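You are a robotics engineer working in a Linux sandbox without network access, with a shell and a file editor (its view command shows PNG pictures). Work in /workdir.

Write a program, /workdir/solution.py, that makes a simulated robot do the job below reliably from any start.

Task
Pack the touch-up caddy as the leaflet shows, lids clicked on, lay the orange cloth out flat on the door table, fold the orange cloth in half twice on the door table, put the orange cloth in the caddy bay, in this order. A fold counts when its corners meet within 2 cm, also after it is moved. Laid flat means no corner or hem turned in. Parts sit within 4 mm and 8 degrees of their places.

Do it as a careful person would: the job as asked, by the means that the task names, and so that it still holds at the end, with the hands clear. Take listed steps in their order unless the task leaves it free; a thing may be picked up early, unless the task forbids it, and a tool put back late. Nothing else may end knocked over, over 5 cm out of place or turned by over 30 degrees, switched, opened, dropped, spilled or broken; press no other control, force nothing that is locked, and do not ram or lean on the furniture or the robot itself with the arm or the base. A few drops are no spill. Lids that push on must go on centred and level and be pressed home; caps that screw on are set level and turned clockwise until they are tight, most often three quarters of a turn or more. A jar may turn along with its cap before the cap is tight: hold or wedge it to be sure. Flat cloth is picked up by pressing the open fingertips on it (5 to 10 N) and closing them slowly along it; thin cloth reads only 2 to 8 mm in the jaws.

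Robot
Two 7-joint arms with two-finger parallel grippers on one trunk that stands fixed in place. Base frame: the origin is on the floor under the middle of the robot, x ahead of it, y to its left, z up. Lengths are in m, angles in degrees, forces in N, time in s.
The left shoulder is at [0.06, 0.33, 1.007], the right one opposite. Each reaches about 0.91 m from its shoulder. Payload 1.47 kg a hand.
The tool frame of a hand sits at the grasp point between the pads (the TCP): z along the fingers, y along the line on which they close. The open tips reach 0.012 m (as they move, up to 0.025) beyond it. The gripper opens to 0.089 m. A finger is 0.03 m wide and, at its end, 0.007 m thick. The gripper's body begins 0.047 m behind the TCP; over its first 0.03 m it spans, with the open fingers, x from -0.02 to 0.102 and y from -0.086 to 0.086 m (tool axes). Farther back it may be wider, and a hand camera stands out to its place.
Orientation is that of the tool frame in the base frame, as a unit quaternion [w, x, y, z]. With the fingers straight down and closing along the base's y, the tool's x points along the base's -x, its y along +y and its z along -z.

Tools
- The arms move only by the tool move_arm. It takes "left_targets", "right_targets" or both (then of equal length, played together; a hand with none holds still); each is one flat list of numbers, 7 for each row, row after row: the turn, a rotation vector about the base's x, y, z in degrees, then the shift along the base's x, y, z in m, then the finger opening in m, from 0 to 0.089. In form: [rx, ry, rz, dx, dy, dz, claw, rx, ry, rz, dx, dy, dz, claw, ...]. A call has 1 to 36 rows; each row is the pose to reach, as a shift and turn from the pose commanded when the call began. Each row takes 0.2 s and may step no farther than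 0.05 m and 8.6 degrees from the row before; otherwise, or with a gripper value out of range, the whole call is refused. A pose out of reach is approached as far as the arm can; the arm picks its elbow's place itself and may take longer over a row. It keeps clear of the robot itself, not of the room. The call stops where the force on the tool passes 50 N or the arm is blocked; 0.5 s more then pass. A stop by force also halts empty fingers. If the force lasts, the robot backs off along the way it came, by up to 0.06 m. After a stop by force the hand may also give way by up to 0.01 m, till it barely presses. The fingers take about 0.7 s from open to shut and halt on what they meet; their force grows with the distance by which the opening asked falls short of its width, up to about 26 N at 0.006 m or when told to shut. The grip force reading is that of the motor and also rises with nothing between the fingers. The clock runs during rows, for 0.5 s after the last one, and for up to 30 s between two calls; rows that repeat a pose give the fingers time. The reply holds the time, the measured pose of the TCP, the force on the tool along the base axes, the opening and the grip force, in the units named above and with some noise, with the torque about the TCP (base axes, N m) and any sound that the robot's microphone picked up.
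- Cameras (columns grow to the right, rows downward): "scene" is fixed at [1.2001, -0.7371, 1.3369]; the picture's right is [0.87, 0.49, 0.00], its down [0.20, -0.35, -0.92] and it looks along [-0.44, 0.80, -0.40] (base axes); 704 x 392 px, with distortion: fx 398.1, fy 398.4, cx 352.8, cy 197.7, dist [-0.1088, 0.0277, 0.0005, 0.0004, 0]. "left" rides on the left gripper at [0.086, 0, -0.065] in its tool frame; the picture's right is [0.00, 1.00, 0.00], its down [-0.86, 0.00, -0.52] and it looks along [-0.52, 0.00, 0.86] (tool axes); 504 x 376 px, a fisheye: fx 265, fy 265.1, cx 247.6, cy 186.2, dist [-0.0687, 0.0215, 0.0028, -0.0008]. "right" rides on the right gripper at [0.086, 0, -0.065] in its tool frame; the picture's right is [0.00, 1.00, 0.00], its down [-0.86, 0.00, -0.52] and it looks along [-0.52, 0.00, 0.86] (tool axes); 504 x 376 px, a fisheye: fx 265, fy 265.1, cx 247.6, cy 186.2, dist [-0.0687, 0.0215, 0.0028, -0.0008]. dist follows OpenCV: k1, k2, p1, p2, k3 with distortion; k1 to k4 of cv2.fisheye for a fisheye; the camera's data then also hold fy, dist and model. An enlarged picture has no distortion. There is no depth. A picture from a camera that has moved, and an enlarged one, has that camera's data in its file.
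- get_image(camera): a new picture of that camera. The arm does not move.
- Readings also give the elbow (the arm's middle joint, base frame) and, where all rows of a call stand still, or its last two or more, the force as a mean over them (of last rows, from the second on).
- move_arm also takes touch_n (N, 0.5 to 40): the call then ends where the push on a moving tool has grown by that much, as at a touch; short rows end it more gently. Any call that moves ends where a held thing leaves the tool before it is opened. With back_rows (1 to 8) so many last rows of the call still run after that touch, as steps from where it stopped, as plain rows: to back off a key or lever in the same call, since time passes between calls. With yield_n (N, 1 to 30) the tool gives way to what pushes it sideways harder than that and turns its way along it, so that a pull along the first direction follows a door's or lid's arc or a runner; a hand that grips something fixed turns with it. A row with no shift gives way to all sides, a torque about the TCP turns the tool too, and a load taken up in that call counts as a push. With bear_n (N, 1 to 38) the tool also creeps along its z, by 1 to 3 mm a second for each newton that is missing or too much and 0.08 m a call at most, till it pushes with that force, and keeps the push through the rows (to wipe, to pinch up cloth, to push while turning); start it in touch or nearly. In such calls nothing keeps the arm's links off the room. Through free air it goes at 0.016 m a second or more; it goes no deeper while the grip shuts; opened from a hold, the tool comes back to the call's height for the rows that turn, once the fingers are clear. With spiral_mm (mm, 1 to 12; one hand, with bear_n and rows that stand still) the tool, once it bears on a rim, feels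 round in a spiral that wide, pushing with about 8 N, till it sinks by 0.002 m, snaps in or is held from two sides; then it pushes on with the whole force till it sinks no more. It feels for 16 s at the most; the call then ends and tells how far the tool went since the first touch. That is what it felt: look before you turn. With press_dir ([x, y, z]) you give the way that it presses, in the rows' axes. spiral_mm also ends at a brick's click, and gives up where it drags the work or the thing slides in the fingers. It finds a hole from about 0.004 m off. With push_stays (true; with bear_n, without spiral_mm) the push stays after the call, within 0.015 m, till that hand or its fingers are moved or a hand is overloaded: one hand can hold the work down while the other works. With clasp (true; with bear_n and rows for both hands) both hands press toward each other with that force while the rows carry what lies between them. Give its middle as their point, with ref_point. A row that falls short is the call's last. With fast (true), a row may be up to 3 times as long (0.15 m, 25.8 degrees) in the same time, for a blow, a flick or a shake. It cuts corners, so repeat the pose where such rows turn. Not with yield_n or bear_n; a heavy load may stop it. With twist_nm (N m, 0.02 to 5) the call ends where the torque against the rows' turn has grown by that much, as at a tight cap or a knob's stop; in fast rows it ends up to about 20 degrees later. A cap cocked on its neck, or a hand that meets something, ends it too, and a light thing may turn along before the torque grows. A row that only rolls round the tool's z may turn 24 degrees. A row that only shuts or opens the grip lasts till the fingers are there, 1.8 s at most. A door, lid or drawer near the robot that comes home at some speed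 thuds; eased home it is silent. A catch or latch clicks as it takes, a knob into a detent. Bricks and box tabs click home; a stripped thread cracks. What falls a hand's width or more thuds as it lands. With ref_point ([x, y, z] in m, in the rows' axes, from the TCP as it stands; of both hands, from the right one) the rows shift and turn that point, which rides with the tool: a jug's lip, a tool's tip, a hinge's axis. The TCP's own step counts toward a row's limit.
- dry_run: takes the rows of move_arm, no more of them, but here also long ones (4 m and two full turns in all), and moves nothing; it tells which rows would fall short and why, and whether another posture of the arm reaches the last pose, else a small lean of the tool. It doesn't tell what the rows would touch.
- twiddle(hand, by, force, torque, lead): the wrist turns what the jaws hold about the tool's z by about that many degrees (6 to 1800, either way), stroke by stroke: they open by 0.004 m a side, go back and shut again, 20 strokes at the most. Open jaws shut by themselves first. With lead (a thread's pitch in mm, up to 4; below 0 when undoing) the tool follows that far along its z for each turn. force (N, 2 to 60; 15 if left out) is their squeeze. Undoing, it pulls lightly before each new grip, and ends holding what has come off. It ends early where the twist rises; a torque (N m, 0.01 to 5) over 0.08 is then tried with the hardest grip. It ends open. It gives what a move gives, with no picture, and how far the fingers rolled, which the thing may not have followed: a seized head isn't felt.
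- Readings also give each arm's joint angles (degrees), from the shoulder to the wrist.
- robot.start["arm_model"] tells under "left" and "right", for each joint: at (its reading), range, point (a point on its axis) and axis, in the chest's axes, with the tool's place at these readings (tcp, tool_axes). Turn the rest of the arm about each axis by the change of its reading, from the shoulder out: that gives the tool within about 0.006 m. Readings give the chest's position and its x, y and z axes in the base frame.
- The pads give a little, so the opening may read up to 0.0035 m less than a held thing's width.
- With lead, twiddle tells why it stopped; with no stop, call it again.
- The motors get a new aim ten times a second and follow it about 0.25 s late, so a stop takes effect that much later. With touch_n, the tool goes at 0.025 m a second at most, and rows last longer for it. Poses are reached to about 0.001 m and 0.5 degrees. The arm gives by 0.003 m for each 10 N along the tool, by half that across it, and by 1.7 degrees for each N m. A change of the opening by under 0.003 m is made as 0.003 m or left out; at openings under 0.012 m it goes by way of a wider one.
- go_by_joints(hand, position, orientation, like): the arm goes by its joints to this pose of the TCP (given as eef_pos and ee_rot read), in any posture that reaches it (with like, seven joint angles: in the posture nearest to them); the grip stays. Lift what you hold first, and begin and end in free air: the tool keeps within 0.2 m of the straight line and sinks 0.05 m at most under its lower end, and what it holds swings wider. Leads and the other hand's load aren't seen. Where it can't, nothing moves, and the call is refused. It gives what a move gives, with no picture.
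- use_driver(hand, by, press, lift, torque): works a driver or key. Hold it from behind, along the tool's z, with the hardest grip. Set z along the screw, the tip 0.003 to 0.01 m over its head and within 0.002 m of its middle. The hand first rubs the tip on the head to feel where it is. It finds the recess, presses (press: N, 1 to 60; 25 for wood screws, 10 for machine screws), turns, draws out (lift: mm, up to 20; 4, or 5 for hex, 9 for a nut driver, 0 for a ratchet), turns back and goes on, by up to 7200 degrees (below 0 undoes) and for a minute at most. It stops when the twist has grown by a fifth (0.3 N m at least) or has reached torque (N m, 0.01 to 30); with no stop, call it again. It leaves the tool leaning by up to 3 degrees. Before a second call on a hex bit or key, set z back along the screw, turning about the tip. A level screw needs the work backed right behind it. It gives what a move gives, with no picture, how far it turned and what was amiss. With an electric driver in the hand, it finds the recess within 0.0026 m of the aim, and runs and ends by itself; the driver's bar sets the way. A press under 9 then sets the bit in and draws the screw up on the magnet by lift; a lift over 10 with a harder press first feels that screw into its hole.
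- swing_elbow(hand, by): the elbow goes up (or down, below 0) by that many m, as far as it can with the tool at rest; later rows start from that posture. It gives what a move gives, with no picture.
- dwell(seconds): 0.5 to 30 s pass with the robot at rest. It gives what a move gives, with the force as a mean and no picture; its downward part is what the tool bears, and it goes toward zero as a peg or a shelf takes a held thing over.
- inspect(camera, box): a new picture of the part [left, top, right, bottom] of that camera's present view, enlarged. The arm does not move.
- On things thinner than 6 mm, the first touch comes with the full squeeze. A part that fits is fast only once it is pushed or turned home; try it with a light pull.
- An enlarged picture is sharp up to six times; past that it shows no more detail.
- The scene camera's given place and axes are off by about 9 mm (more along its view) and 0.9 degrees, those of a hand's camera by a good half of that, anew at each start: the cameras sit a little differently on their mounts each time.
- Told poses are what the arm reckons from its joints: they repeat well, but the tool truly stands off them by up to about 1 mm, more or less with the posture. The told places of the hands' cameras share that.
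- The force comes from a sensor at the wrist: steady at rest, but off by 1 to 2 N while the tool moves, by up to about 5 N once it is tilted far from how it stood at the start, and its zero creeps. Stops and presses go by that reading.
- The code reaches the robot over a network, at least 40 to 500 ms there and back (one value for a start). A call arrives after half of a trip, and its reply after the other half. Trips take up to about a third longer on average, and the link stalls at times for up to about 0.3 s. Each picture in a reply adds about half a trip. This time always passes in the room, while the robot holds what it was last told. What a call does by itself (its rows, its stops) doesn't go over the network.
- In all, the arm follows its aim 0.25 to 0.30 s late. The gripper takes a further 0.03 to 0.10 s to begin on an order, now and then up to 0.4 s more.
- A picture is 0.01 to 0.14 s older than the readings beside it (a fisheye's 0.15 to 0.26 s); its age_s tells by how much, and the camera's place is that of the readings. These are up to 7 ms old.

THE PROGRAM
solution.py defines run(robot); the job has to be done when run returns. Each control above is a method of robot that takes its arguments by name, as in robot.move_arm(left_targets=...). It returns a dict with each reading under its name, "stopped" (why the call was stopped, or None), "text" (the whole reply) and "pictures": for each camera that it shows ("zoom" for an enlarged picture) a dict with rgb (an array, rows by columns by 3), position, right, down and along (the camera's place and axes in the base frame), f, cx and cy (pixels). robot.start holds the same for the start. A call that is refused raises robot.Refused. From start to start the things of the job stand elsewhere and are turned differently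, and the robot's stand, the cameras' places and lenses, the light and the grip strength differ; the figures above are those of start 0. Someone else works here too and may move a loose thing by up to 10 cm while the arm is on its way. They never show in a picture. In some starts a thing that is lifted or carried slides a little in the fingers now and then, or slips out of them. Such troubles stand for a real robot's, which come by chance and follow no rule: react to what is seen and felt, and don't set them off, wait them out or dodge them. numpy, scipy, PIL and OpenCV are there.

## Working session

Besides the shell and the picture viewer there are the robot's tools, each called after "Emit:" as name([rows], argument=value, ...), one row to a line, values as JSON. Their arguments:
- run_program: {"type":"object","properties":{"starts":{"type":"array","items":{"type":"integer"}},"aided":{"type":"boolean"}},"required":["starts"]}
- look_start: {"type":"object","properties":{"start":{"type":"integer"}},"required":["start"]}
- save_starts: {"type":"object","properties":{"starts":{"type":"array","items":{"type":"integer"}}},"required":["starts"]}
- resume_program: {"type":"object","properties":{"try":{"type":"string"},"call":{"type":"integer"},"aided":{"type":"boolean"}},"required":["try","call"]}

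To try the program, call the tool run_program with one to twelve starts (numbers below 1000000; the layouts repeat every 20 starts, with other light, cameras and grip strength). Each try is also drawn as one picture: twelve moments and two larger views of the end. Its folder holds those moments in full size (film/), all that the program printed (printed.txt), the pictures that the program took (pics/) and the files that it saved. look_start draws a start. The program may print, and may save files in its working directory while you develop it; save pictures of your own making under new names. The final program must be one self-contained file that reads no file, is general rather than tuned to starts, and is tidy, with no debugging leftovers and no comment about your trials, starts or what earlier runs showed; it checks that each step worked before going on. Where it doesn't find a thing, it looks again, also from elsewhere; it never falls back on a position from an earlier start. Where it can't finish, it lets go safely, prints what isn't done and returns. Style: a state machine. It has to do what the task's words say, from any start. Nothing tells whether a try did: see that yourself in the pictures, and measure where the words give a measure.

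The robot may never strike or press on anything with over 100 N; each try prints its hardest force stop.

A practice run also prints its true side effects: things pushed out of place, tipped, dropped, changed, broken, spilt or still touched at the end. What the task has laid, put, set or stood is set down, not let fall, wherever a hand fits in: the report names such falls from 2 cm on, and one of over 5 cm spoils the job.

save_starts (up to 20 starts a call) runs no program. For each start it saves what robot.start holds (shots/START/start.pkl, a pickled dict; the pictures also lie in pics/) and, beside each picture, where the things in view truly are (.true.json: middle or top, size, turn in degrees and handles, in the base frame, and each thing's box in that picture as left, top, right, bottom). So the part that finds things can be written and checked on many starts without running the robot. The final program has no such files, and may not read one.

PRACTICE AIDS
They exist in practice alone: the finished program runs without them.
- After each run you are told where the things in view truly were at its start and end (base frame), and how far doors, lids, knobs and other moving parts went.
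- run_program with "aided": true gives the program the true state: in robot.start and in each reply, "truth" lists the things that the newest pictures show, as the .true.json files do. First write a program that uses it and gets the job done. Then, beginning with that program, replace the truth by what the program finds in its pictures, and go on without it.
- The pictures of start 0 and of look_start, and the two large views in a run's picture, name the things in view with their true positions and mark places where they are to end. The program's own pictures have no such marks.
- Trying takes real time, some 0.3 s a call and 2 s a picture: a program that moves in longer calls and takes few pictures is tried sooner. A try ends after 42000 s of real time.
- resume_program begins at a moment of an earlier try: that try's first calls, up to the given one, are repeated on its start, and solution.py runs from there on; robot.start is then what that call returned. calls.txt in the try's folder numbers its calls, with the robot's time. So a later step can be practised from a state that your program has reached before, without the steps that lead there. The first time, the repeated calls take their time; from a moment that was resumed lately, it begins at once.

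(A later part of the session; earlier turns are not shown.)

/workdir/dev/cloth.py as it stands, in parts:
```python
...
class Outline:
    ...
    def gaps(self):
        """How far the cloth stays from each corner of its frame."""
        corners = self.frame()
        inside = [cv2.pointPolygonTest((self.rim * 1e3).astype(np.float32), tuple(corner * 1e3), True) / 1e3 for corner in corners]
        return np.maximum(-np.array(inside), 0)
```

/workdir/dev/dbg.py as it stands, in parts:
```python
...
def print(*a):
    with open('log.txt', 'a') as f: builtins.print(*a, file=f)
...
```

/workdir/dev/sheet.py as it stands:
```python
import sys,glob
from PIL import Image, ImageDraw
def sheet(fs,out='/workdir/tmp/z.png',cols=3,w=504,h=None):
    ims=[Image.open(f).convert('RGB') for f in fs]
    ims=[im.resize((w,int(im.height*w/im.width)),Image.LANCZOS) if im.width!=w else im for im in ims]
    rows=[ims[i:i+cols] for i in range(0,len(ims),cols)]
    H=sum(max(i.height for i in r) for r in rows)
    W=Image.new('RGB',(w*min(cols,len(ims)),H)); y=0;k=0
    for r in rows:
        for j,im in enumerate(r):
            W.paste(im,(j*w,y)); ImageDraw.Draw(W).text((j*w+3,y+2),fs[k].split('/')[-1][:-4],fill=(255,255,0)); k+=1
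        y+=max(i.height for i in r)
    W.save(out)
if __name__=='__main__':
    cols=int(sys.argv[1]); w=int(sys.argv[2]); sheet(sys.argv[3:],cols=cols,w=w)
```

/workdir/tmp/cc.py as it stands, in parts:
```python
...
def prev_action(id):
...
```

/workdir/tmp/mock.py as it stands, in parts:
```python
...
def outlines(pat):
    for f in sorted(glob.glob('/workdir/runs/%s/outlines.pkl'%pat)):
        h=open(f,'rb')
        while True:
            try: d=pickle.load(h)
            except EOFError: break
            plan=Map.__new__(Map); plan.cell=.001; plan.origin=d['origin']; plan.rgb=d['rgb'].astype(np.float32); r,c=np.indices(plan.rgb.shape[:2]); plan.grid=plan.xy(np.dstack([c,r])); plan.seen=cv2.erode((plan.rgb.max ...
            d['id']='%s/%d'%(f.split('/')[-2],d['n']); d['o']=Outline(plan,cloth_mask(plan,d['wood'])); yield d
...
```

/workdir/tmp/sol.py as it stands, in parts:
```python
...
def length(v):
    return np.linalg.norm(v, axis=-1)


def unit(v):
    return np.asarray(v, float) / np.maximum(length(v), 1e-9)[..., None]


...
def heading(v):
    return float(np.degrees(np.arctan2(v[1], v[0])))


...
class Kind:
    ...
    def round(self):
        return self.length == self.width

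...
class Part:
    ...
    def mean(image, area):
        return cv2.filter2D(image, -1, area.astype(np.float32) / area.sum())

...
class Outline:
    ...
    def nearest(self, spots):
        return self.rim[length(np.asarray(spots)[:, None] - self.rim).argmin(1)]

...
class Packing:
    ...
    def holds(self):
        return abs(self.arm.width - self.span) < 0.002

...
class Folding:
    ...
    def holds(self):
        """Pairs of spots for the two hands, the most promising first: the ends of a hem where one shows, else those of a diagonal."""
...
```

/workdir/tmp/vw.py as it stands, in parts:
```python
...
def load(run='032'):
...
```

View /workdir/tmp/z.png

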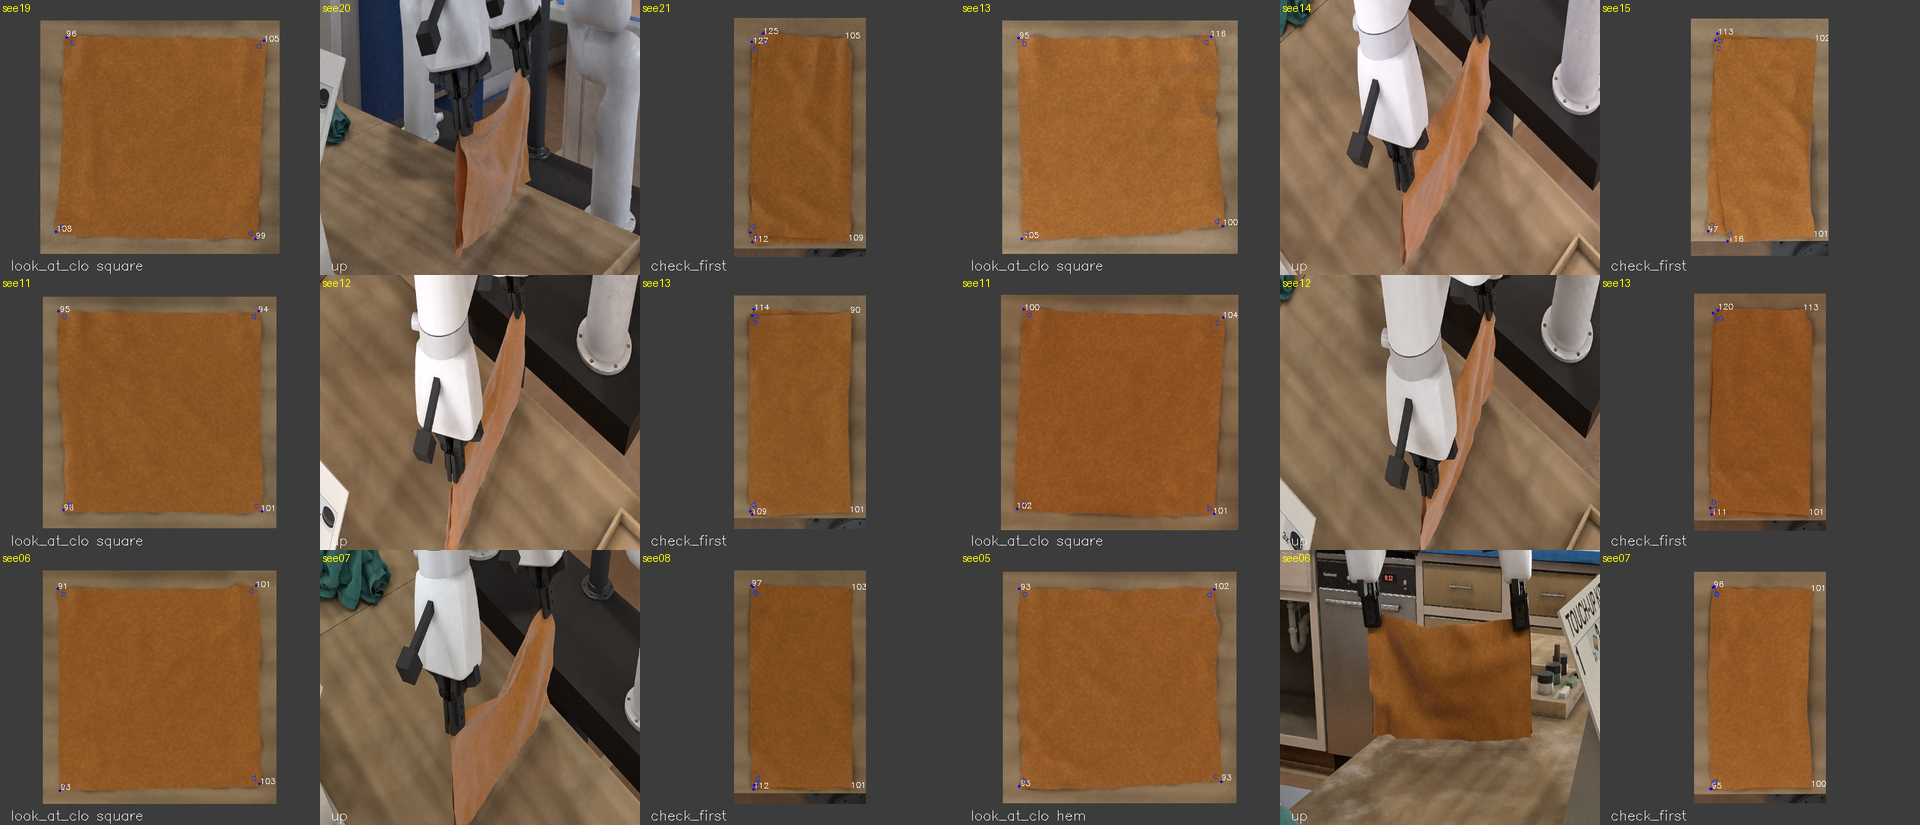

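```bash
cd /workdir; R=runs/033_start; python dev/sheet.py 7 275 ${R}116/see1[3-9].png ${R}113/see1[3-9].png ${R}114/see0[89].png ${R}114/see1[0-4].png ${R}119/see0[789].png ${R}119/see1[0-3].png; python - <<'E'
import re,numpy as np,pickle
np.set_printoptions(linewidth=200,suppress=True)
for s in (116,113,114,119):
    print('==',s); O={}
    h=open(f'runs/033_start{s}/outlines.pkl','rb')
    while True:
        try: d=pickle.load(h); O[d['n']]=d['C']
        except EOFError: break
    on=False
    for l in open(f'runs/033_start{s}/log.txt'):
        if l.startswith('> fold_first'): on=True
        if not on: continue
        m=re.search(r'\[\[.*\]\]',l)
        if l.startswith('SEE'): C=O[int(l.split()[1])]; tag=l.split()[2]
        elif m and l.startswith(('SHOT','NEAR','far end')): C=np.array(eval(m[0])); tag=l[:m.start()][:46]
        else: continue
        print(tag.ljust(46),((C-(0,0,.88))*1e3).round().astype(int).tolist())
        if 'check_second' in tag and s==116: break
E
```

```text
== 116
SHOT 12 up 0.0022 0.0022                       [[700, 362, 19], [690, 370, 19], [393, 295, 25], [399, 283, 17]]
check_first_fold                               [[697, 237, 1], [687, 239, 10], [376, 239, 1], [381, 242, 1]]
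NEAR 14 slid                                   [[671, 241, 1], [660, 243, 10], [352, 239, -9], [357, 241, -10]]
NEAR 15 scooped                                [[661, 240, 1], [651, 243, 10], [359, 238, 24], [366, 238, 13]]
SHOT 16 drawn 0.0022 0.0025                    [[551, 247, 1], [541, 249, 10], [312, 238, 139], [315, 238, 127]]
far end [0.543 0.165] [0.012 0.001]            [[551, 247, 1], [541, 249, 10], [447, 238, 113], [446, 238, 101]]
SHOT 18 over 0.0022 0.0025                     [[561, 248, 1], [554, 249, 7], [540, 237, 29], [534, 237, 20]]
check_second_fold                              [[561, 248, 1], [554, 250, 5], [582, 231, 4], [562, 239, 6]]
== 113
SHOT 12 up 0.0021 0.0021                       [[698, 370, 27], [395, 318, 22], [392, 296, 19], [695, 360, 19]]
check_first_fold                               [[698, 230, 8], [388, 242, 3], [378, 240, 1], [694, 238, 1]]
NEAR 14 slid                                   [[672, 229, 8], [361, 241, 2], [355, 239, -8], [669, 237, 1]]
NEAR 15 scooped                                [[661, 229, 8], [364, 243, 17], [363, 241, 18], [659, 237, 1]]
SHOT 16 drawn 0.0021 0.0021                    [[554, 232, 9], [315, 243, 131], [314, 240, 133], [552, 240, 1]]
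far end [0.543 0.163] [ 0.016 -0.007]          [[554, 232, 9], [447, 243, 105], [447, 240, 107], [552, 240, 1]]
SHOT 18 over 0.0021 0.0021                     [[556, 232, 3], [540, 234, 22], [542, 232, 25], [552, 240, 1]]
check_second_fold                              [[555, 233, 2], [574, 232, 1], [564, 229, 5], [552, 240, 1]]
NEAR 20 slid                                   [[494, 233, 2], [512, 232, 1], [502, 229, 4], [491, 241, 1]]
NEAR 21 scooped                                [[488, 232, 2], [507, 231, 1], [497, 228, 4], [485, 240, 1]]
SHOT 22 lifted 0.0032 0.0888                   [[500, 230, 31], [507, 233, 23], [521, 235, 29], [488, 233, 30]]
SHOT 23 over 0.0032 0.0888                     [[625, 91, 32], [628, 81, 25], [632, 76, 30], [627, 100, 30]]
SHOT 24 laid 0.0032 0.0888                     [[627, 207, 2], [632, 197, 1], [630, 199, 5], [635, 215, 1]]
check_bay                                      [[627, 207, 2], [632, 197, 1], [630, 199, 5], [635, 214, 1]]
== 114
SHOT 7 up 0.0021 0.0021                        [[393, 299, 15], [693, 379, 19], [692, 395, 20], [392, 305, 23]]
check_first_fold                               [[376, 240, 1], [693, 241, 1], [695, 243, 3], [383, 239, 9]]
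NEAR 9 slid                                    [[354, 239, -8], [667, 245, 1], [669, 246, 3], [357, 239, 6]]
NEAR 10 scooped                                [[367, 240, 11], [658, 246, 1], [660, 247, 3], [359, 239, 23]]
SHOT 11 drawn 0.0023 0.0023                    [[316, 238, 123], [551, 251, 1], [552, 252, 3], [313, 238, 136]]
far end [0.543 0.166] [0.014 0.007]            [[446, 240, 98], [551, 251, 1], [552, 252, 3], [446, 239, 111]]
SHOT 13 over 0.0023 0.0023                     [[534, 246, 19], [546, 249, 1], [547, 249, 3], [541, 246, 27]]
check_second_fold                              [[542, 249, 4], [546, 249, 1], [547, 249, 1], [558, 247, 1]]
NEAR 15 slid                                   [[495, 246, 4], [500, 246, 1], [501, 247, 1], [511, 245, 1]]
NEAR 16 scooped                                [[488, 245, 4], [492, 245, 1], [493, 245, 1], [503, 243, 1]]
SHOT 17 lifted 0.0036 0.0888                   [[510, 249, 33], [469, 224, 25], [483, 236, 24], [506, 242, 22]]
SHOT 18 over 0.0036 0.0888                     [[608, 491, 35], [596, 519, 28], [602, 507, 26], [602, 494, 24]]
SHOT 19 laid 0.0036 0.0888                     [[612, 619, 9], [608, 616, 6], [609, 613, 6], [609, 608, 7]]
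check_bay                                      [[612, 618, 9], [608, 616, 6], [609, 613, 6], [609, 608, 7]]
== 119
SHOT 6 up 0.002 0.002                          [[690, 385, 20], [690, 392, 24], [387, 305, 18], [398, 291, 20]]
check_first_fold                               [[694, 238, 1], [695, 236, 5], [379, 242, 1], [379, 240, 1]]
NEAR 8 slid                                    [[664, 242, 1], [665, 240, 5], [350, 243, 1], [351, 240, -5]]
NEAR 9 scooped                                 [[657, 243, 1], [658, 241, 5], [359, 242, 25], [360, 241, 22]]
SHOT 10 drawn 0.002 0.002                      [[545, 244, 1], [546, 242, 5], [312, 242, 139], [312, 241, 136]]
far end [0.543 0.166] [ 0.007 -0.001]          [[545, 244, 1], [546, 242, 5], [446, 241, 113], [445, 240, 112]]
SHOT 12 over 0.002 0.002                       [[556, 240, 1], [557, 239, 4], [535, 239, 30], [534, 238, 29]]
check_second_fold                              [[556, 240, 1], [557, 239, 3], [568, 234, 1], [567, 233, 10]]
NEAR 14 slid                                   [[491, 256, 1], [492, 254, 2], [515, 248, 1], [507, 249, 2]]
NEAR 15 scooped                                [[483, 257, 1], [484, 256, 1], [507, 250, 1], [498, 251, 2]]
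SHOT 16 lifted 0.0036 0.0884                   [[486, 251, 35], [501, 250, 33], [506, 255, 21], [512, 257, 37]]
SHOT 17 over 0.0032 0.0884                     [[609, 506, 34], [603, 490, 31], [608, 480, 20], [608, 463, 35]]
SHOT 18 laid 0.0036 0.0884                     [[614, 617, 6], [607, 613, 6], [611, 600, 6], [612, 610, 7]]
check_bay                                      [[614, 616, 6], [607, 613, 6], [611, 600, 6], [612, 610, 7]]
```

View /workdir/tmp/z.png

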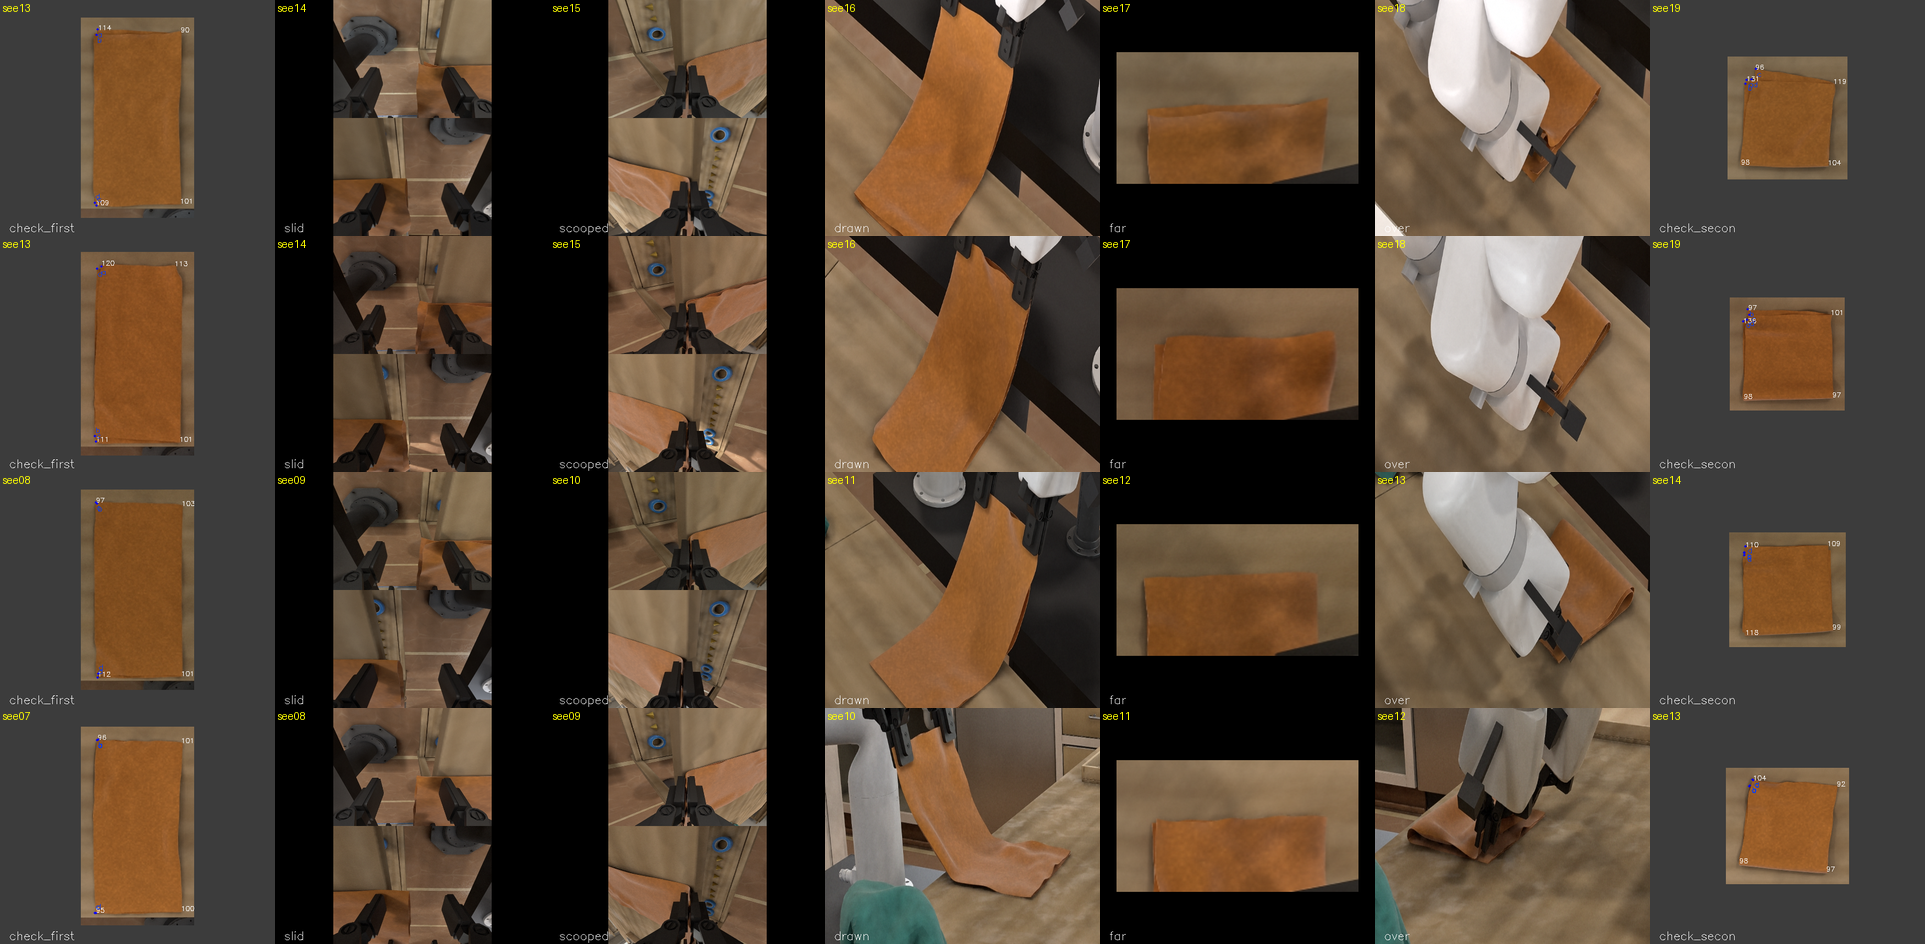

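```bash
cd /workdir
cat > tmp/fl.py <<'E'
import re,sys,numpy as np,pickle
for s in sys.argv[2:]:
    R=f'/workdir/runs/{sys.argv[1]}_start{s}'; print('==',s); O={}
    h=open(R+'/outlines.pkl','rb')
    while True:
        try: d=pickle.load(h); O[d['n']]=d['C']
        except EOFError: break
    on=False; prev=None
    for l in open(R+'/log.txt'):
        if l.startswith('> fold_first'): on=True; print('flat'.ljust(30),((prev-(0,0,.88))*1e3).round().astype(int).tolist())
        if l.startswith('> look_at'): on=False
        m=re.search(r'\[\[.*\]\]',l)
        if l.startswith('SEE'): prev=C=O[int(l.split()[1])]; tag=l.split()[2]
        elif m and l.startswith(('SHOT','NEAR','far end')): C=np.array(eval(m[0])); tag=l[:m.start()][:30]
        else:
            if on and l.startswith('pinch'): print(l.strip())
            continue
        if on: print(tag.ljust(30),((C-(0,0,.88))*1e3).round().astype(int).tolist())
E
python tmp/fl.py 033 124 126; python tmp/fl.py 033 113 114 116 119 | grep -E '^(==|flat|pinch|check_first)'
```

```text
== 124
flat                           [[726, -38, 2], [731, 270, 9], [427, 287, 3], [416, -25, 3]]
pinch None [([0.576, 0.264], 89, 0, 0.002), ([0.572, -0.017], 89, 0, 0.002)]
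SHOT 20 up 0.002 0.002         [[391, 298, 20], [691, 356, 20], [703, 383, 41], [401, 316, 22]]
check_first_fold               [[379, 239, 1], [692, 240, 1], [705, 222, 5], [394, 242, 7]]
== 126
flat                           [[738, -40, 1], [736, 261, 4], [422, 256, 1], [442, -58, 3]]
pinch None [([0.576, 0.245], 92, 0, 0.0021), ([0.586, -0.033], 92, 0, 0.0021)]
SHOT 14 up 0.0021 0.0021       [[396, 300, 3], [696, 362, 18], [687, 363, 21], [382, 307, 40]]
check_first_fold               [[385, 252, 9], [695, 238, 1], [683, 241, 7], [369, 222, 4]]
== 113
flat                           [[429, 270, 7], [421, -38, 1], [728, -52, 3], [741, 260, 2]]
pinch None [([0.581, 0.253], 88, 0, 0.0021), ([0.573, -0.03], 88, 0, 0.0021)]
check_first_fold               [[698, 230, 8], [388, 242, 3], [378, 240, 1], [694, 238, 1]]
== 114
flat                           [[740, -37, 1], [735, 273, 3], [419, 270, 1], [430, -42, 9]]
pinch None [([0.576, 0.257], 91, 0, 0.0021), ([0.581, -0.025], 91, 0, 0.0021)]
check_first_fold               [[376, 240, 1], [693, 241, 1], [695, 243, 3], [383, 239, 9]]
== 116
flat                           [[741, 273, 1], [430, 265, 6], [428, -45, 1], [741, -40, 2]]
pinch None [([0.584, 0.256], 90, 0, 0.0022), ([0.582, -0.027], 90, 0, 0.0022)]
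check_first_fold               [[697, 237, 1], [687, 239, 10], [376, 239, 1], [381, 242, 1]]
== 119
flat                           [[731, 276, 1], [422, 276, 3], [429, -40, 1], [730, -29, 1]]
pinch None [([0.572, 0.263], 91, 0, 0.002), ([0.579, -0.017], 91, 0, 0.002)]
check_first_fold               [[694, 238, 1], [695, 236, 5], [379, 242, 1], [379, 240, 1]]
```

```bash
cd /workdir; cat src/f_pack.py
```

```text
# ---------------------------------------------------------------- the job, as states that each return the next one

@dataclass(eq=False)
class Seat:
    kind: Kind
    colour: str
    spot: np.ndarray   # in the rack's frame
    tries: int = 0
    filled: bool = False


class Packing:
    """The states that find the caddy and pack it."""

    PECKS = np.vstack([np.zeros((1, 2)), 0.0011 * along(np.arange(0, 360, 60)), 0.002 * along(np.arange(15, 360, 36))])

    def __init__(self, job):
        self.job, self.rig, self.eye, self.arm = job, job.rig, job.eye, job.rig.left
        self.seats, self.loose, self.strays = [], [], []
        self.doubtful, self.overview = [], None    # parts that are not where they were; the view that showed it
        self.seat = self.way = None                # the seat being filled, and how
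        self.span = self.opening = self.load = self.held = None   # of the part in the hand
        self.refused = []                          # where lids that did not go on were set down
        self.missed = []                           # where parts could not be taken
        self.facing = UP                           # the top of the stray part that was set down last
        self.vain_looks = self.rescues = 0
        self.chance = np.random.default_rng(0)

    def goal(self, seat):
        return np.array([*placed(self.job.rack, seat.spot), self.job.rack[2]])

    def middle(self, seat):
        """Where the middle of a part is that has fallen into the seat."""
        return at(self.goal(seat), seat.kind.home + seat.kind.height / 2 + 0.002 * (seat.kind is LID))

    def free_seats(self, kind, colour):
        return [seat for seat in self.seats if seat.kind is kind and seat.colour == colour and not seat.filled]

    def known(self):
        return [Part(s.kind, s.colour, self.goal(s), s.kind.home) for s in self.seats if s.filled] + self.loose + self.strays

    def obstacles(self, but=None):
        return np.vstack([caddy_cloud(self.job.rack)] + [part.cloud() for part in self.known() if part is not but])

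    def travel(self, p, R, claw, *then, **options):
        """Rises over the parts and goes to a pose, turning the way round that the wrist can."""
        high = at(self.arm.p, max(self.arm.p[2], 1.0))
        halfway = tool(*(angles(self.arm.R) + angles(R)) / 2)
        return self.rig.go(self.arm, (high, None), ((high + p) / 2, halfway), (p, R, claw), *then, **options)

    # ---- looking

    def look_down(self, xy, half, z, yaw=10.0):
        """A close view from straight above a spot."""
        self.travel(*self.eye.pose(at(xy, 1.11), yaw, 28), 0.07, still=1)
        return self.eye.look(xy, half, z)

    def refit_rack(self, view, reaches):
        rack, _, agreeing = fit_rims([view.picture], self.eye.mount, RACK_RIMS, self.job.rack, RACK_TOP, reaches)
        dbg('   rack', (rack - self.job.rack) * [1e3, 1e3, 1], round(agreeing, 2))  #dbg
        if agreeing > 0.4:
            self.job.rack = rack
        return agreeing > 0.4

    def find_caddy(self):
        for y in (0.6, 0.35, 0.75, 0.1):
            self.rig.go(self.arm, self.eye.pose([0.55, y, 1.33], 0, 28), still=1)
            view = self.eye.look((0.62, y), (0.2, 0.3))
            self.job.rack = spot_rack(view, (0.62, y), (0.22, 0.35))
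            if self.job.rack is not None and self.calibrate(view):
                return self.survey_parts
        raise Trouble('the caddy was not found')

    def calibrate(self, far_view):
        """Finds the camera's mount and the rack's pose from views at several turns, and lists the seats."""
        pictures = [far_view.picture]
        for y, yaw in ((0.06, 0), (0.0, 75), (0.0, -40), (-0.06, 0)):
            self.rig.go(self.arm, self.eye.pose(at(placed(self.job.rack, (0.02, y)), 1.11), self.job.rack[2] + yaw, 25), still=2)
            pictures.append(self.eye.look(placed(self.job.rack, (0.018, 0)), (0.05, 0.12), RACK_TOP).picture)
        rack, mount, agreeing = fit_rims(pictures, np.zeros(6), RACK_RIMS, self.job.rack, RACK_TOP, (0.008, 0.005, 0.003, 0.0015, 0.001), True)
        dbg('rack', rack, mount, agreeing)  #dbg
        if agreeing < 0.7:
            return False
        self.job.rack, self.eye.mount = rack, mount
        view = View(far_view.picture, mount)
        self.job.wood = wood_tint(view, rack)
        columns = list(zip(read_strips(view, self.job.wood, rack), COLUMNS))
        self.seats = ([Seat(STICK, paint, np.array([SLOT_X, y])) for paint, y in columns] + [Seat(JAR, paint, np.array([0, y])) for paint, y in columns]
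                      + [Seat(LID, 'black', np.array([0, y])) for y in COLUMNS] + [Seat(MARKER, 'walnut', np.array([0, MARKER_Y]))])
        return True

    def survey_parts(self):
        """Lists the loose parts in and around the caddy; each look that misses a part is made from another side."""
        job, first = self.job, self.overview is None
        middle = placed(job.rack, ((-0.09, 0.02), (-0.05, 0.14), (0.05, 0.02), (0.08, 0.18))[self.vain_looks % 4])
        self.travel(*self.eye.pose(at(middle - (0.02, 0), 1.29), 0, 25), WIDE, still=1)
        self.rig.raise_elbow(self.arm)
        view = self.eye.look(middle, 0.22)
        rough = spot_rack(view, middle, 0.3) if not self.refit_rack(view, (0.003, 0.0015)) else None
        if rough is not None:
            job.rack = rough
            self.refit_rack(view, (0.004, 0.002))
        self.loose = [part for part in self.loose if spot_part(view, job.wood, part.kind, part.colour, part.pose, 0.005, part.top) is not None]
        self.overview, self.seat, self.strays, self.doubtful = (view, middle), None, [], []
        marks = [Part(STICK, '', at(placed(job.rack, (STRIP_X, y)), job.rack[2]), RACK_TOP - STICK.height) for y in COLUMNS]
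        marks += [Part(MARKER, '', at(placed(job.rack, (0, MARKER_Y)), 0), RACK_TOP - MARKER.height)] + self.known()
        lacking = Counter((s.kind, s.colour) for s in self.seats if not s.filled) - Counter((part.kind, part.colour) for part in self.loose)
        for kind, colour in sorted(lacking.elements(), key=lambda sort: -sort[0].width):
            z = BAY_FLOOR + kind.height
            pose = spot_part(view, job.wood, kind, colour, middle, 0.22, z, marks)
            if pose is not None:
                foot = ground(job.rack, pose)
                pose[:2] = view.points(view.pixels(at(pose, z)), foot + kind.height)
                marks.append(Part(kind, colour, pose, foot))
            if first and pose is not None:
                self.loose.append(marks[-1])
            else:
                self.doubtful.append((kind, colour, pose))
        dbg('loose', [(p.kind.name[0], p.colour[:2], np.round(p.pose[:2], 3).tolist()) for p in self.loose] if first else len(self.loose), 'doubt', [(k.name, c, p) for k, c, p in self.doubtful])  #dbg
        return self.examine if self.doubtful else self.check_rack

    def misses(self, xy):
        return sum(length(xy[:2] - spot) < 0.015 for spot in self.missed)

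    def sight(self, views, kind, colour, centre, half):
        axis = UP if kind.round else at(along(self.job.rack[2] + 90), 0)
        homes = [np.r_[self.middle(seat), axis] for seat in self.free_seats(kind, colour)]
        return Sighting(views, self.job.wood, self.job.rack, self.known()).find(kind, colour, centre, half, homes, 1.0 if self.misses(centre) % 2 else 0.91)

    def sight_closely(self, kind, colour, xy):
        views = []
        for aside in ((-0.02, -0.08), (-0.08, 0), (-0.02, 0.08)):
            place = np.maximum(xy[:2] + aside, (TABLE_NEAR + 0.02, self.job.rack[1] - 0.25))   # clear of the robot and of the leaflet
            self.travel(*self.eye.pose(at(place, 1.13), 10, 28), WIDE, still=1)
            views.append(self.eye.look(xy, 0.07, RACK_TOP))
        dbg_views(self, views, kind, colour, xy)  #dbg
        return self.sight(views, kind, colour, xy, 0.03)

    def examine(self):
        """Looks from three sides at a part that has moved or fallen: it may stand as it should, sit in its seat, or have strayed."""
        kind, colour, guess = self.doubtful.pop(0)
        view, middle = self.overview
        far = self.sight([view], kind, colour, middle, 0.22)
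        spots = [xy for xy in (guess, far and far.middle) if xy is not None] + [self.goal(seat) for seat in self.free_seats(kind, colour)]
        stray = next(filter(None, (self.sight_closely(kind, colour, xy) for xy in spots)), None)
        if stray:
            part, floor = stray.as_part(), ground(self.job.rack, stray.middle)
            seat = min(self.free_seats(kind, colour), key=lambda seat: length(self.middle(seat) - stray.middle))
            by_the_strips = kind is STICK and floor == RACK_TOP
            if stray.slant < 7 and length(self.middle(seat) - stray.middle) < 0.003:
                self.seat = seat
            elif stray.slant < 0.5 and abs(part.foot - floor) < 0.001 and not by_the_strips and not self.misses(stray.middle):
                self.loose.append(part)
            else:
                stray.axis = -stray.axis if kind is LID and stray.slant > 70 and stray.axis @ self.facing < 0 else stray.axis
                self.strays.append(stray)
            dbg('   EXAMINED', kind.name, colour, stray.middle, stray.axis, 'seat' if self.seat else 'stray' if stray in self.strays else 'loose', true_near(self.eye.truth, stray.middle))  #dbg
        else: dbg('   NOT FOUND', kind.name, colour)  #dbg
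        if self.doubtful:
            return self.examine
        return self.press_lid if self.seat and self.seat.kind is LID else self.check_rack

    def check_rack(self):
        """Measures the rack from close by, and sees whether the part just let go sits in its seat."""
        seat = self.seat
        view = self.look_down(self.goal(seat) if seat else placed(self.job.rack, (0.02, 0)), (0.07, 0.19), RACK_TOP)
        steady = self.refit_rack(view, (0.002, 0.001))
        if seat:
            top = seat.kind.home + seat.kind.height
            view = self.eye.look(self.goal(seat), 0.045, top)
            pose = spot_part(view, self.job.wood, seat.kind, seat.colour, self.goal(seat), 0.006, top)
            if pose is not None:
                pose = measure_part(view, self.eye.mount, Part(seat.kind, seat.colour, pose, seat.kind.home))
                dbg('   seated', (own(self.job.rack, pose) - seat.spot) * 1e3, wrap(pose[2] - self.job.rack[2], 180))  #dbg
                straight = seat.kind.round or abs(wrap(pose[2] - self.job.rack[2], 180)) < 4
                seat.filled = straight and length(own(self.job.rack, pose) - seat.spot) < 0.004
            if not (seat.filled and steady):
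                return self.survey_parts
        return self.choose_part

    # ---- taking

    def choose_part(self):
        """Sees to stray parts first. Of the leaflet's present step, it takes the part that is easiest to get at."""
        waiting = [s for s in self.seats if not s.filled]
        if not waiting:
            return self.job.standing.note_place
        step = [s for s in waiting if s.kind is waiting[0].kind and s.tries < 9]
        if not step or self.rescues > 20:
            raise Trouble(f'the {waiting[0].colour} {waiting[0].kind.name} could not be packed')
        for stray in self.strays:
            hold = plan_hold(self.arm, stray, self.job.rack, self.obstacles(stray), self.chance)
            if (not hold or self.misses(stray.middle) % 3 == 2) and self.nudge(stray.as_part(), stray.as_part().pose, self.obstacles(stray)):
                self.missed.append(stray.middle[:2])
                return self.survey_parts
            if hold:
                return self.take_stray(stray, hold)
        choices = [(plan_transfer(self.arm, part, self.goal(seat), self.obstacles(part)), seat)
                   for seat in step for part in self.loose if part.kind is seat.kind and part.colour == seat.colour]
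        if not choices:
            self.vain_looks += 1
            step[0].tries += 1
            return self.survey_parts
        self.way, self.seat = max(choices, key=lambda choice: choice[0].merit - 0.02 * length(choice[0].part.pose[:2] - self.goal(choice[1])[:2]))
        self.seat.tries += 1
        self.vain_looks = 0
        return self.take_part

    def grasp(self, p, R, span, opening, body, slack):
        """Comes down around the points of a part and shuts the fingers. Lets go again unless they hold something of its width."""
        rig, arm = self.rig, self.arm
        over = p + (body[:, 2].max() - (p + hand_points(opening) @ R.T)[:, 2].min() + 0.008) * UP
        blocked = self.travel(at(p, max(over[2], 1.0)), R, opening, (over, R))
        blocked = blocked or rig.go(arm, (p, R), step=0.005, touch_n=4) or arm.p[2] > p[2] + 0.002
        if not blocked:
            rig.go(arm, (None, None, span - 0.008))
        dbg('   held', blocked, arm.width, (arm.p - p) * 1e3, arm.force)  #dbg
        self.span, self.opening, self.load = arm.width, opening, (body - arm.p) @ arm.R
        if blocked or abs(arm.width - span) > slack:
            self.missed.append(body.mean(0)[:2])
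            self.release()
            return False
        return True

    def release(self):
        self.rig.go(self.arm, (None, None, self.opening), (None, None), (self.arm.p + 0.03 * UP, None))

    def take_part(self):
        arm, part = self.arm, self.way.part
        dbg('==', part.kind.name, part.colour, self.rig.reply['time_s'])  #dbg
        self.loose.remove(part)
        view = self.look_down(part.pose, 0.05, part.top, self.way.take_yaw)
        pose = spot_part(view, self.job.wood, part.kind, part.colour, part.pose, 0.008, part.top)
        if pose is None:
            dbg('   GONE')  #dbg
            self.missed.append(part.pose[:2])
            return self.survey_parts
        part.pose = pose
        part.pose = measure_part(view, self.eye.mount, part)
        self.way = way = plan_transfer(arm, part, self.goal(self.seat), self.obstacles())
        dbg('   at', part.pose, 'room %.4f' % way.room, way.turn, way.tilt, round(way.shift, 3), round(way.take_yaw), true_near(self.eye.truth, part.pose))  #dbg
        if way.room < 0.001:
            if self.nudge(part, self.goal(self.seat), self.obstacles()):
                return self.survey_parts
            return self.move_part(part, UP if part.kind.round else at(along(part.pose[2] + 90), 0))
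        if not self.grasp(*way.hand(part.pose, part.foot, way.take_yaw), way.span, way.opening, part.cloud(), 0.002):
            return self.survey_parts
        self.held = (at(part.pose, part.foot) - arm.p) @ arm.R * (1, 0, 1), arm.R
        return self.seat_part

    def nudge(self, part, goal, cloud):
        """Slides a part that the fingers cannot get around into the open. False if there is no way."""
        rig, arm = self.rig, self.arm
        nudge = plan_nudge(arm, part, goal, cloud)
        if nudge:
            (p, R), shift = nudge
            self.rescues += 1
            self.travel(at(p, 1.0), R, 0, (p + 0.012 * UP, R))
            rig.go(arm, (p - 0.004 * UP, R), step=0.004, touch_n=2)
            dbg('   nudge', shift, (arm.p - p) * 1e3, arm.force)  #dbg
            rig.go(arm, (arm.p + shift, None), step=0.005, bear_n=2.5, press_dir=[0, 0, -1])
            rig.go(arm, (arm.p + 0.03 * UP, None))
        return bool(nudge)

    def move_part(self, part, axis):
        """Deals with a part that cannot go straight into its seat as with a stray one that has this axis."""
        stray = Stray(part.kind, part.colour, at(part.pose, part.foot + part.kind.height / 2), axis, 0.0)
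        hold = plan_hold(self.arm, stray, self.job.rack, self.obstacles(), self.chance)
        return self.take_stray(stray, hold) if hold else self.survey_parts

    def take_stray(self, stray, hold):
        """Takes a stray part, rights it as far as the wrist allows, and sets it down in the open."""
        dbg('== STRAY', stray.kind.name, stray.colour, self.rig.reply['time_s'], angles(hold.R), hold.span, hold.opening, hold.last_tilt)  #dbg
        self.rescues += 1
        self.strays, stray.axis = [other for other in self.strays if other is not stray], hold.axis
        if self.grasp(hold.p, hold.R, hold.span, hold.opening, stray.cloud(), 0.005):
            self.opening, self.missed = hold.span + 0.012, []
            if stray.kind is STICK and 20 < stray.slant < 70:   # its lower end may be under the rim of a hole
                self.rig.go(self.arm, (self.arm.p + at(0.01 * along(heading(hold.axis)), 0.01), None), step=0.005)
            self.set_down(hold.last_tilt)
            self.facing = self.arm.R @ hold.R.T @ hold.axis
        return self.survey_parts

    # ---- carrying and seating

    def holds(self):
        return abs(self.arm.width - self.span) < 0.002

    def holding(self, xy, z, yaw):
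        """Hand pose that has the held part's foot there."""
        foot, taken = self.held
        R = Rot.from_euler('z', yaw - 90 - heading(taken[:, 1]), degrees=True).as_matrix() @ taken
        return at(xy, z) - R @ foot, R

    def foot(self):
        return self.arm.p + self.arm.R @ self.held[0]

    def carry(self, relief, end, gate, margin):
        """Takes the held part to just over a pose, no higher than the things on the way ask for. False if it was lost or stopped."""
        arm = self.arm
        route = plan_carry(relief, np.vstack([self.load, hand_points(self.span)]), (arm.p, arm.R), end, gate, margin)
        route = dbg_carry(self, route)  #dbg
        stopped = self.rig.go(arm, *route, step=0.025)
        if stopped: dbg('   CARRY', stopped[:60], self.arm.width)  #dbg
        return not stopped and self.holds()

    def set_down(self, tilt):
        """Lowers the held part on to open ground, with the hand at that tilt, and lets go."""
        rig, arm, relief = self.rig, self.arm, Relief(self.job.rack, self.obstacles())
        end = plan_set_down(arm, relief, self.job.rack, self.load, self.opening, tilt)
        if end and self.holds():
            self.carry(relief, end, (arm.p[:2] + end[0][:2]) / 2, 0.012)
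        if self.holds():
            rig.go(arm, (arm.p + (TABLE - 0.012 - (arm.p + self.load @ arm.R.T)[:, 2].min()) * UP, None), step=0.004, touch_n=3)
        dbg('   set down', end and (end[0], angles(end[1]), (arm.p - end[0]) * 1e3), self.holds())  #dbg
        self.release()

    def seat_part(self):
        """Lowers the part into its seat; where it lands on the rim, it is lifted and tried a little aside."""
        rig, arm, rack, kind, goal = self.rig, self.arm, self.job.rack, self.seat.kind, self.goal(self.seat)
        end = self.holding(goal, kind.mouth + 0.002, self.way.leave_yaw)
        gate = end[0][:2] + placed(rack, (-0.065, self.seat.spot[1])) - goal[:2]
        if not self.carry(Relief(rack, self.obstacles()), end, gate, 0.008):
            return self.put_down
        bottom = kind.mouth - 0.004 if kind is STICK else kind.home
        rig.go(arm, end, step=0.005, touch_n=3)
        for count, peck in enumerate(self.PECKS):
            aim = goal[:2] + turned(peck, goal[2])
            aside = at(aim - self.foot()[:2], 0)
            if count:
                rig.go(arm, (arm.p + 0.003 * UP, None))
            rig.go(arm, (arm.p + aside, None), (arm.p + aside + (bottom - self.foot()[2]) * UP, None), step=0.004, touch_n=3)
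            if count in (0, 16) or self.foot()[2] < kind.entered: dbg('   peck', count, (self.foot() - at(goal, kind.mouth)) * 1e3, arm.width, str(heard(rig))[:40])  #dbg
            if not self.holds():
                break
            if self.foot()[2] < kind.entered:
                self.release()
                return self.press_lid if kind is LID else self.check_rack
        return self.put_down

    def put_down(self):
        """Sets a part that would not go in down, so that it can be taken afresh. A lid that fails twice is upside down and is turned over."""
        part, held = self.way.part, self.holds()
        dbg('   PUT DOWN', self.arm.width)  #dbg
        self.set_down(self.way.tilt)
        if held and part.kind is LID:
            twice = any(length(part.pose[:2] - xy) < 0.01 for xy in self.refused)
            xy = (self.arm.p + self.arm.R @ self.load.mean(0))[:2]
            if twice:
                return self.move_part(Part(LID, part.colour, at(xy, 0), ground(self.job.rack, xy)), -UP)
            self.refused.append(xy)
        return self.survey_parts

    def press_lid(self):
        """Presses on the lid's middle with the fingertips, harder and harder, until it snaps home. A lid that does not is taken off again."""
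        rig, arm, goal, top = self.rig, self.arm, self.goal(self.seat), LID.home + LID.height
        yaw = angles(arm.R)[0]
        tilt = arm.least_tilt(goal[:2] + HALF_FINGER * along(yaw), top - 0.04, yaw)
        p, R = tip_pose(goal[:2] + min(0.004 * tilt, HALF_FINGER) * along(yaw), top, yaw, tilt, 0.008)
        for force in (24, 38, None):
            rig.go(arm, (p + 0.014 * UP, R, 0.008), (p + 0.007 * UP, R), still=1)
            if force:
                rig.go(arm, (None, None), still=force // 3, bear_n=force, press_dir=[0, 0, -1])
            else:
                rig.go(arm, (p - 0.036 * UP, None), step=0.003, still=1)
            dbg('   thumb', force, tilt, (arm.p - p) * 1e3, arm.force, heard(rig))  #dbg
            home = 'snap' in rig.reply['text'] or 'click' in rig.reply['text']
            rig.go(arm, (arm.p + 0.055 * UP, None), step=0.015)
            if home:
                return self.check_rack
        return self.move_part(Part(LID, self.seat.colour, goal, LID.home + 0.002), UP)
```

```bash
cd /workdir/tmp; cat > sh.py <<'E'
from cc import *
def quad(C):
    C=C[:,:2]; m=C.mean(0); o=sorted(range(4),key=lambda i:(heading(C[i]-m)+0)%360); return C[o]  # far-left, near-left, near-right, far-right
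def stats(Q):
    fl,nl,nr,fr=Q; line=unit(fl+nl-fr-nr)
    return np.array([length(fl-nl),length(fr-nr),length(fl-fr),length(nl-nr),(fl-nl)@line,(fr-nr)@line])*1e3
if __name__=='__main__':
  prev=None
  for d in outlines(sys.argv[1]):
    act=prev_action(d['id']); o=d['o']
    if o.share>0.96 and act and act[-1]=='F' and o.gaps.max()<0.016:
        Q=quad(d['C']); tips=quad(o.nearest(o.corners)); 
        print(d['id'][4:].ljust(12),act,'%.3f'%o.share,'true',stats(Q).round().astype(int),'fit',stats(quad(o.corners)).round().astype(int),'tips',stats(tips).round().astype(int),'before',prev and prev['o'].share>.8 and stats(quad(prev['C']))[4:].round().astype(int))
    prev=d
E
python sh.py '033_*'
```

```text
start112/17  squF 0.994 true [312 309 280 312  -3  29] fit [309 309 303 313  -9   1] tips [306 306 293 308  -5  10] before [-25 -19]
start112/23  hemF 1.001 true [302 315 312 301   5  -7] fit [305 315 312 307   9   4] tips [299 311 310 299   4  -7] before False
start112/25  squF 0.972 true [303 308 301 310  -6   2] fit [290 314 307 307 -18 -18] tips [285 306 302 303  -7  -7] before [24 13]
start113/5   squF 0.990 true [302 313 305 303  10   9] fit [302 308 314 307  20  13] tips [298 303 304 303  12  10] before False
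start113/7   squF 0.969 true [303 307 292 307   4  19] fit [318 284 311 309  23  21] tips [303 276 299 304  16  21] before [21 21]
start113/9   squF 0.994 true [304 306 308 307   8   7] fit [309 305 313 306  11   5] tips [303 296 305 303   9   7] before [19 27]
start113/11  squF 1.023 true [312 307 312 308   1  -4] fit [313 313 314 312  -6  -8] tips [310 306 311 305  -1  -7] before [ -2 -14]
start114/4   hemF 1.014 true [307 305 307 308  -9  -8] fit [311 314 310 315   4   9] tips [306 305 306 308  -6  -4] before False
start114/6   squF 1.018 true [316 310 310 312  -5  -3] fit [314 308 313 312  -6  -7] tips [312 305 311 310   0  -1] before [-32 -18]
start116/11  squF 1.016 true [311 313 313 310   9   6] fit [312 311 319 304  21   6] tips [310 309 312 302  13   3] before [18  1]
start117/11  squF 1.012 true [301 311 308 307   9   8] fit [312 310 317 307  -3 -14] tips [302 310 309 297  12  -1] before [-38   4]
start117/13  squF 1.011 true [306 309 310 308  -2  -3] fit [311 307 315 309  -6 -13] tips [304 306 311 300  -1 -11] before [-12 -10]
start117/16  hemF 0.991 true [289 293 287 290  26  29] fit [314 312 304 306   0   2] tips [299 301 289 292   8  11] before False
start117/19  squF 1.001 true [295 295 294 301 -25 -18] fit [311 306 314 307   5  -2] tips [300 298 300 301  -7  -6] before [-3  2]
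start119/5   hemF 0.992 true [309 301 305 316  -3   8] fit [313 301 310 308   0  -1] tips [307 299 303 307  -1   3] before False
start120/13  squF 0.982 true [305 294 273 312 -29  10] fit [312 311 291 316 -23   3] tips [305 302 288 308 -16   3] before [31 29]
start120/18  squF 1.004 true [313 308 305 311 -17 -11] fit [307 310 313 307  -8 -14] tips [306 305 308 307 -12 -13] before [-39 -43]
start120/29  squF 1.002 true [308 312 290 312 -13   9] fit [310 309 307 314   4  10] tips [305 307 292 309 -10   8] before [35  4]
start121/7   squF 0.999 true [309 300 307 311  -3   0] fit [311 304 315 306  10   1] tips [305 297 310 302   0  -8] before [-37 -28]
start121/11  hemF 1.010 true [308 311 309 308 -10 -10] fit [309 314 311 309   0  -2] tips [305 308 307 302  -9 -14] before False
start121/13  squF 0.996 true [304 307 307 311  -8  -4] fit [304 308 312 305  -3 -10] tips [298 306 307 305  -5  -7] before [28 24]
start121/15  squF 1.006 true [310 309 309 312  -3   0] fit [312 305 314 307   0  -7] tips [308 306 308 306   0  -2] before [-14 -33]
start121/23  squF 0.990 true [311 300 301 309   2   9] fit [296 309 309 314  -4   0] tips [293 301 305 309   1   5] before [-153  -89]
start124/10  squF 1.012 true [295 311 296 313 -21  -4] fit [311 310 313 310   3  -1] tips [297 306 306 307  -5  -4] before [-32 -25]
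start124/12  squF 1.016 true [305 315 307 311  -2   2] fit [314 311 311 310  11  10] tips [306 308 303 307   0   4] before [13 31]
start124/14  squF 1.006 true [299 315 303 310  -4   3] fit [308 312 310 308  10   8] tips [300 308 303 305   4   7] before [15 34]
start124/17  squF 0.992 true [295 308 302 306   5   8] fit [296 312 313 311  -3  -4] tips [287 309 306 309  -3  -1] before False
start124/19  squF 1.016 true [304 310 308 312  -9  -5] fit [310 313 312 309  -5  -8] tips [306 309 309 308  -3  -4] before [16 38]
start124/27  hemF 1.007 true [308 304 306 315  -3   6] fit [307 312 312 310   9   8] tips [306 301 307 308   5   6] before False
start124/29  squF 1.010 true [311 306 306 311  -4   2] fit [309 312 312 310  11   8] tips [309 302 308 306   3   1] before [ 4 22]
start124/31  squF 0.979 true [304 300 297 311   7  22] fit [312 297 307 311  -4   0] tips [304 297 292 308   2  18] before [22 21]
start126/9   squF 0.981 true [309 281 295 313   3  21] fit [314 301 301 310  -5   4] tips [307 294 296 308  -1  11] before [13 -2]
start126/11  squF 0.964 true [309 299 299 308  -7   2] fit [309 280 314 307   0  -7] tips [307 280 306 305   2   2] before [-7  2]
start126/13  squF 0.992 true [314 297 301 315  -6   7] fit [314 300 305 312  -3   4] tips [310 294 302 309  -2   5] before [13 30]
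```

```bash
cd /workdir
R=runs/033_start; python dev/sheet.py 8 240 ${R}115/see0[2-9].png ${R}115/see1[0-3].png ${R}116/see0[3-6].png ${R}116/see2[0-7].png  ${R}116/see2[89].png ${R}116/see3[01].png ${R}121/see1[7-9].png ${R}121/see20.png ${R}120/see2[1-4].png ${R}126/see1[6-9].png
```

```text
(no output)
```

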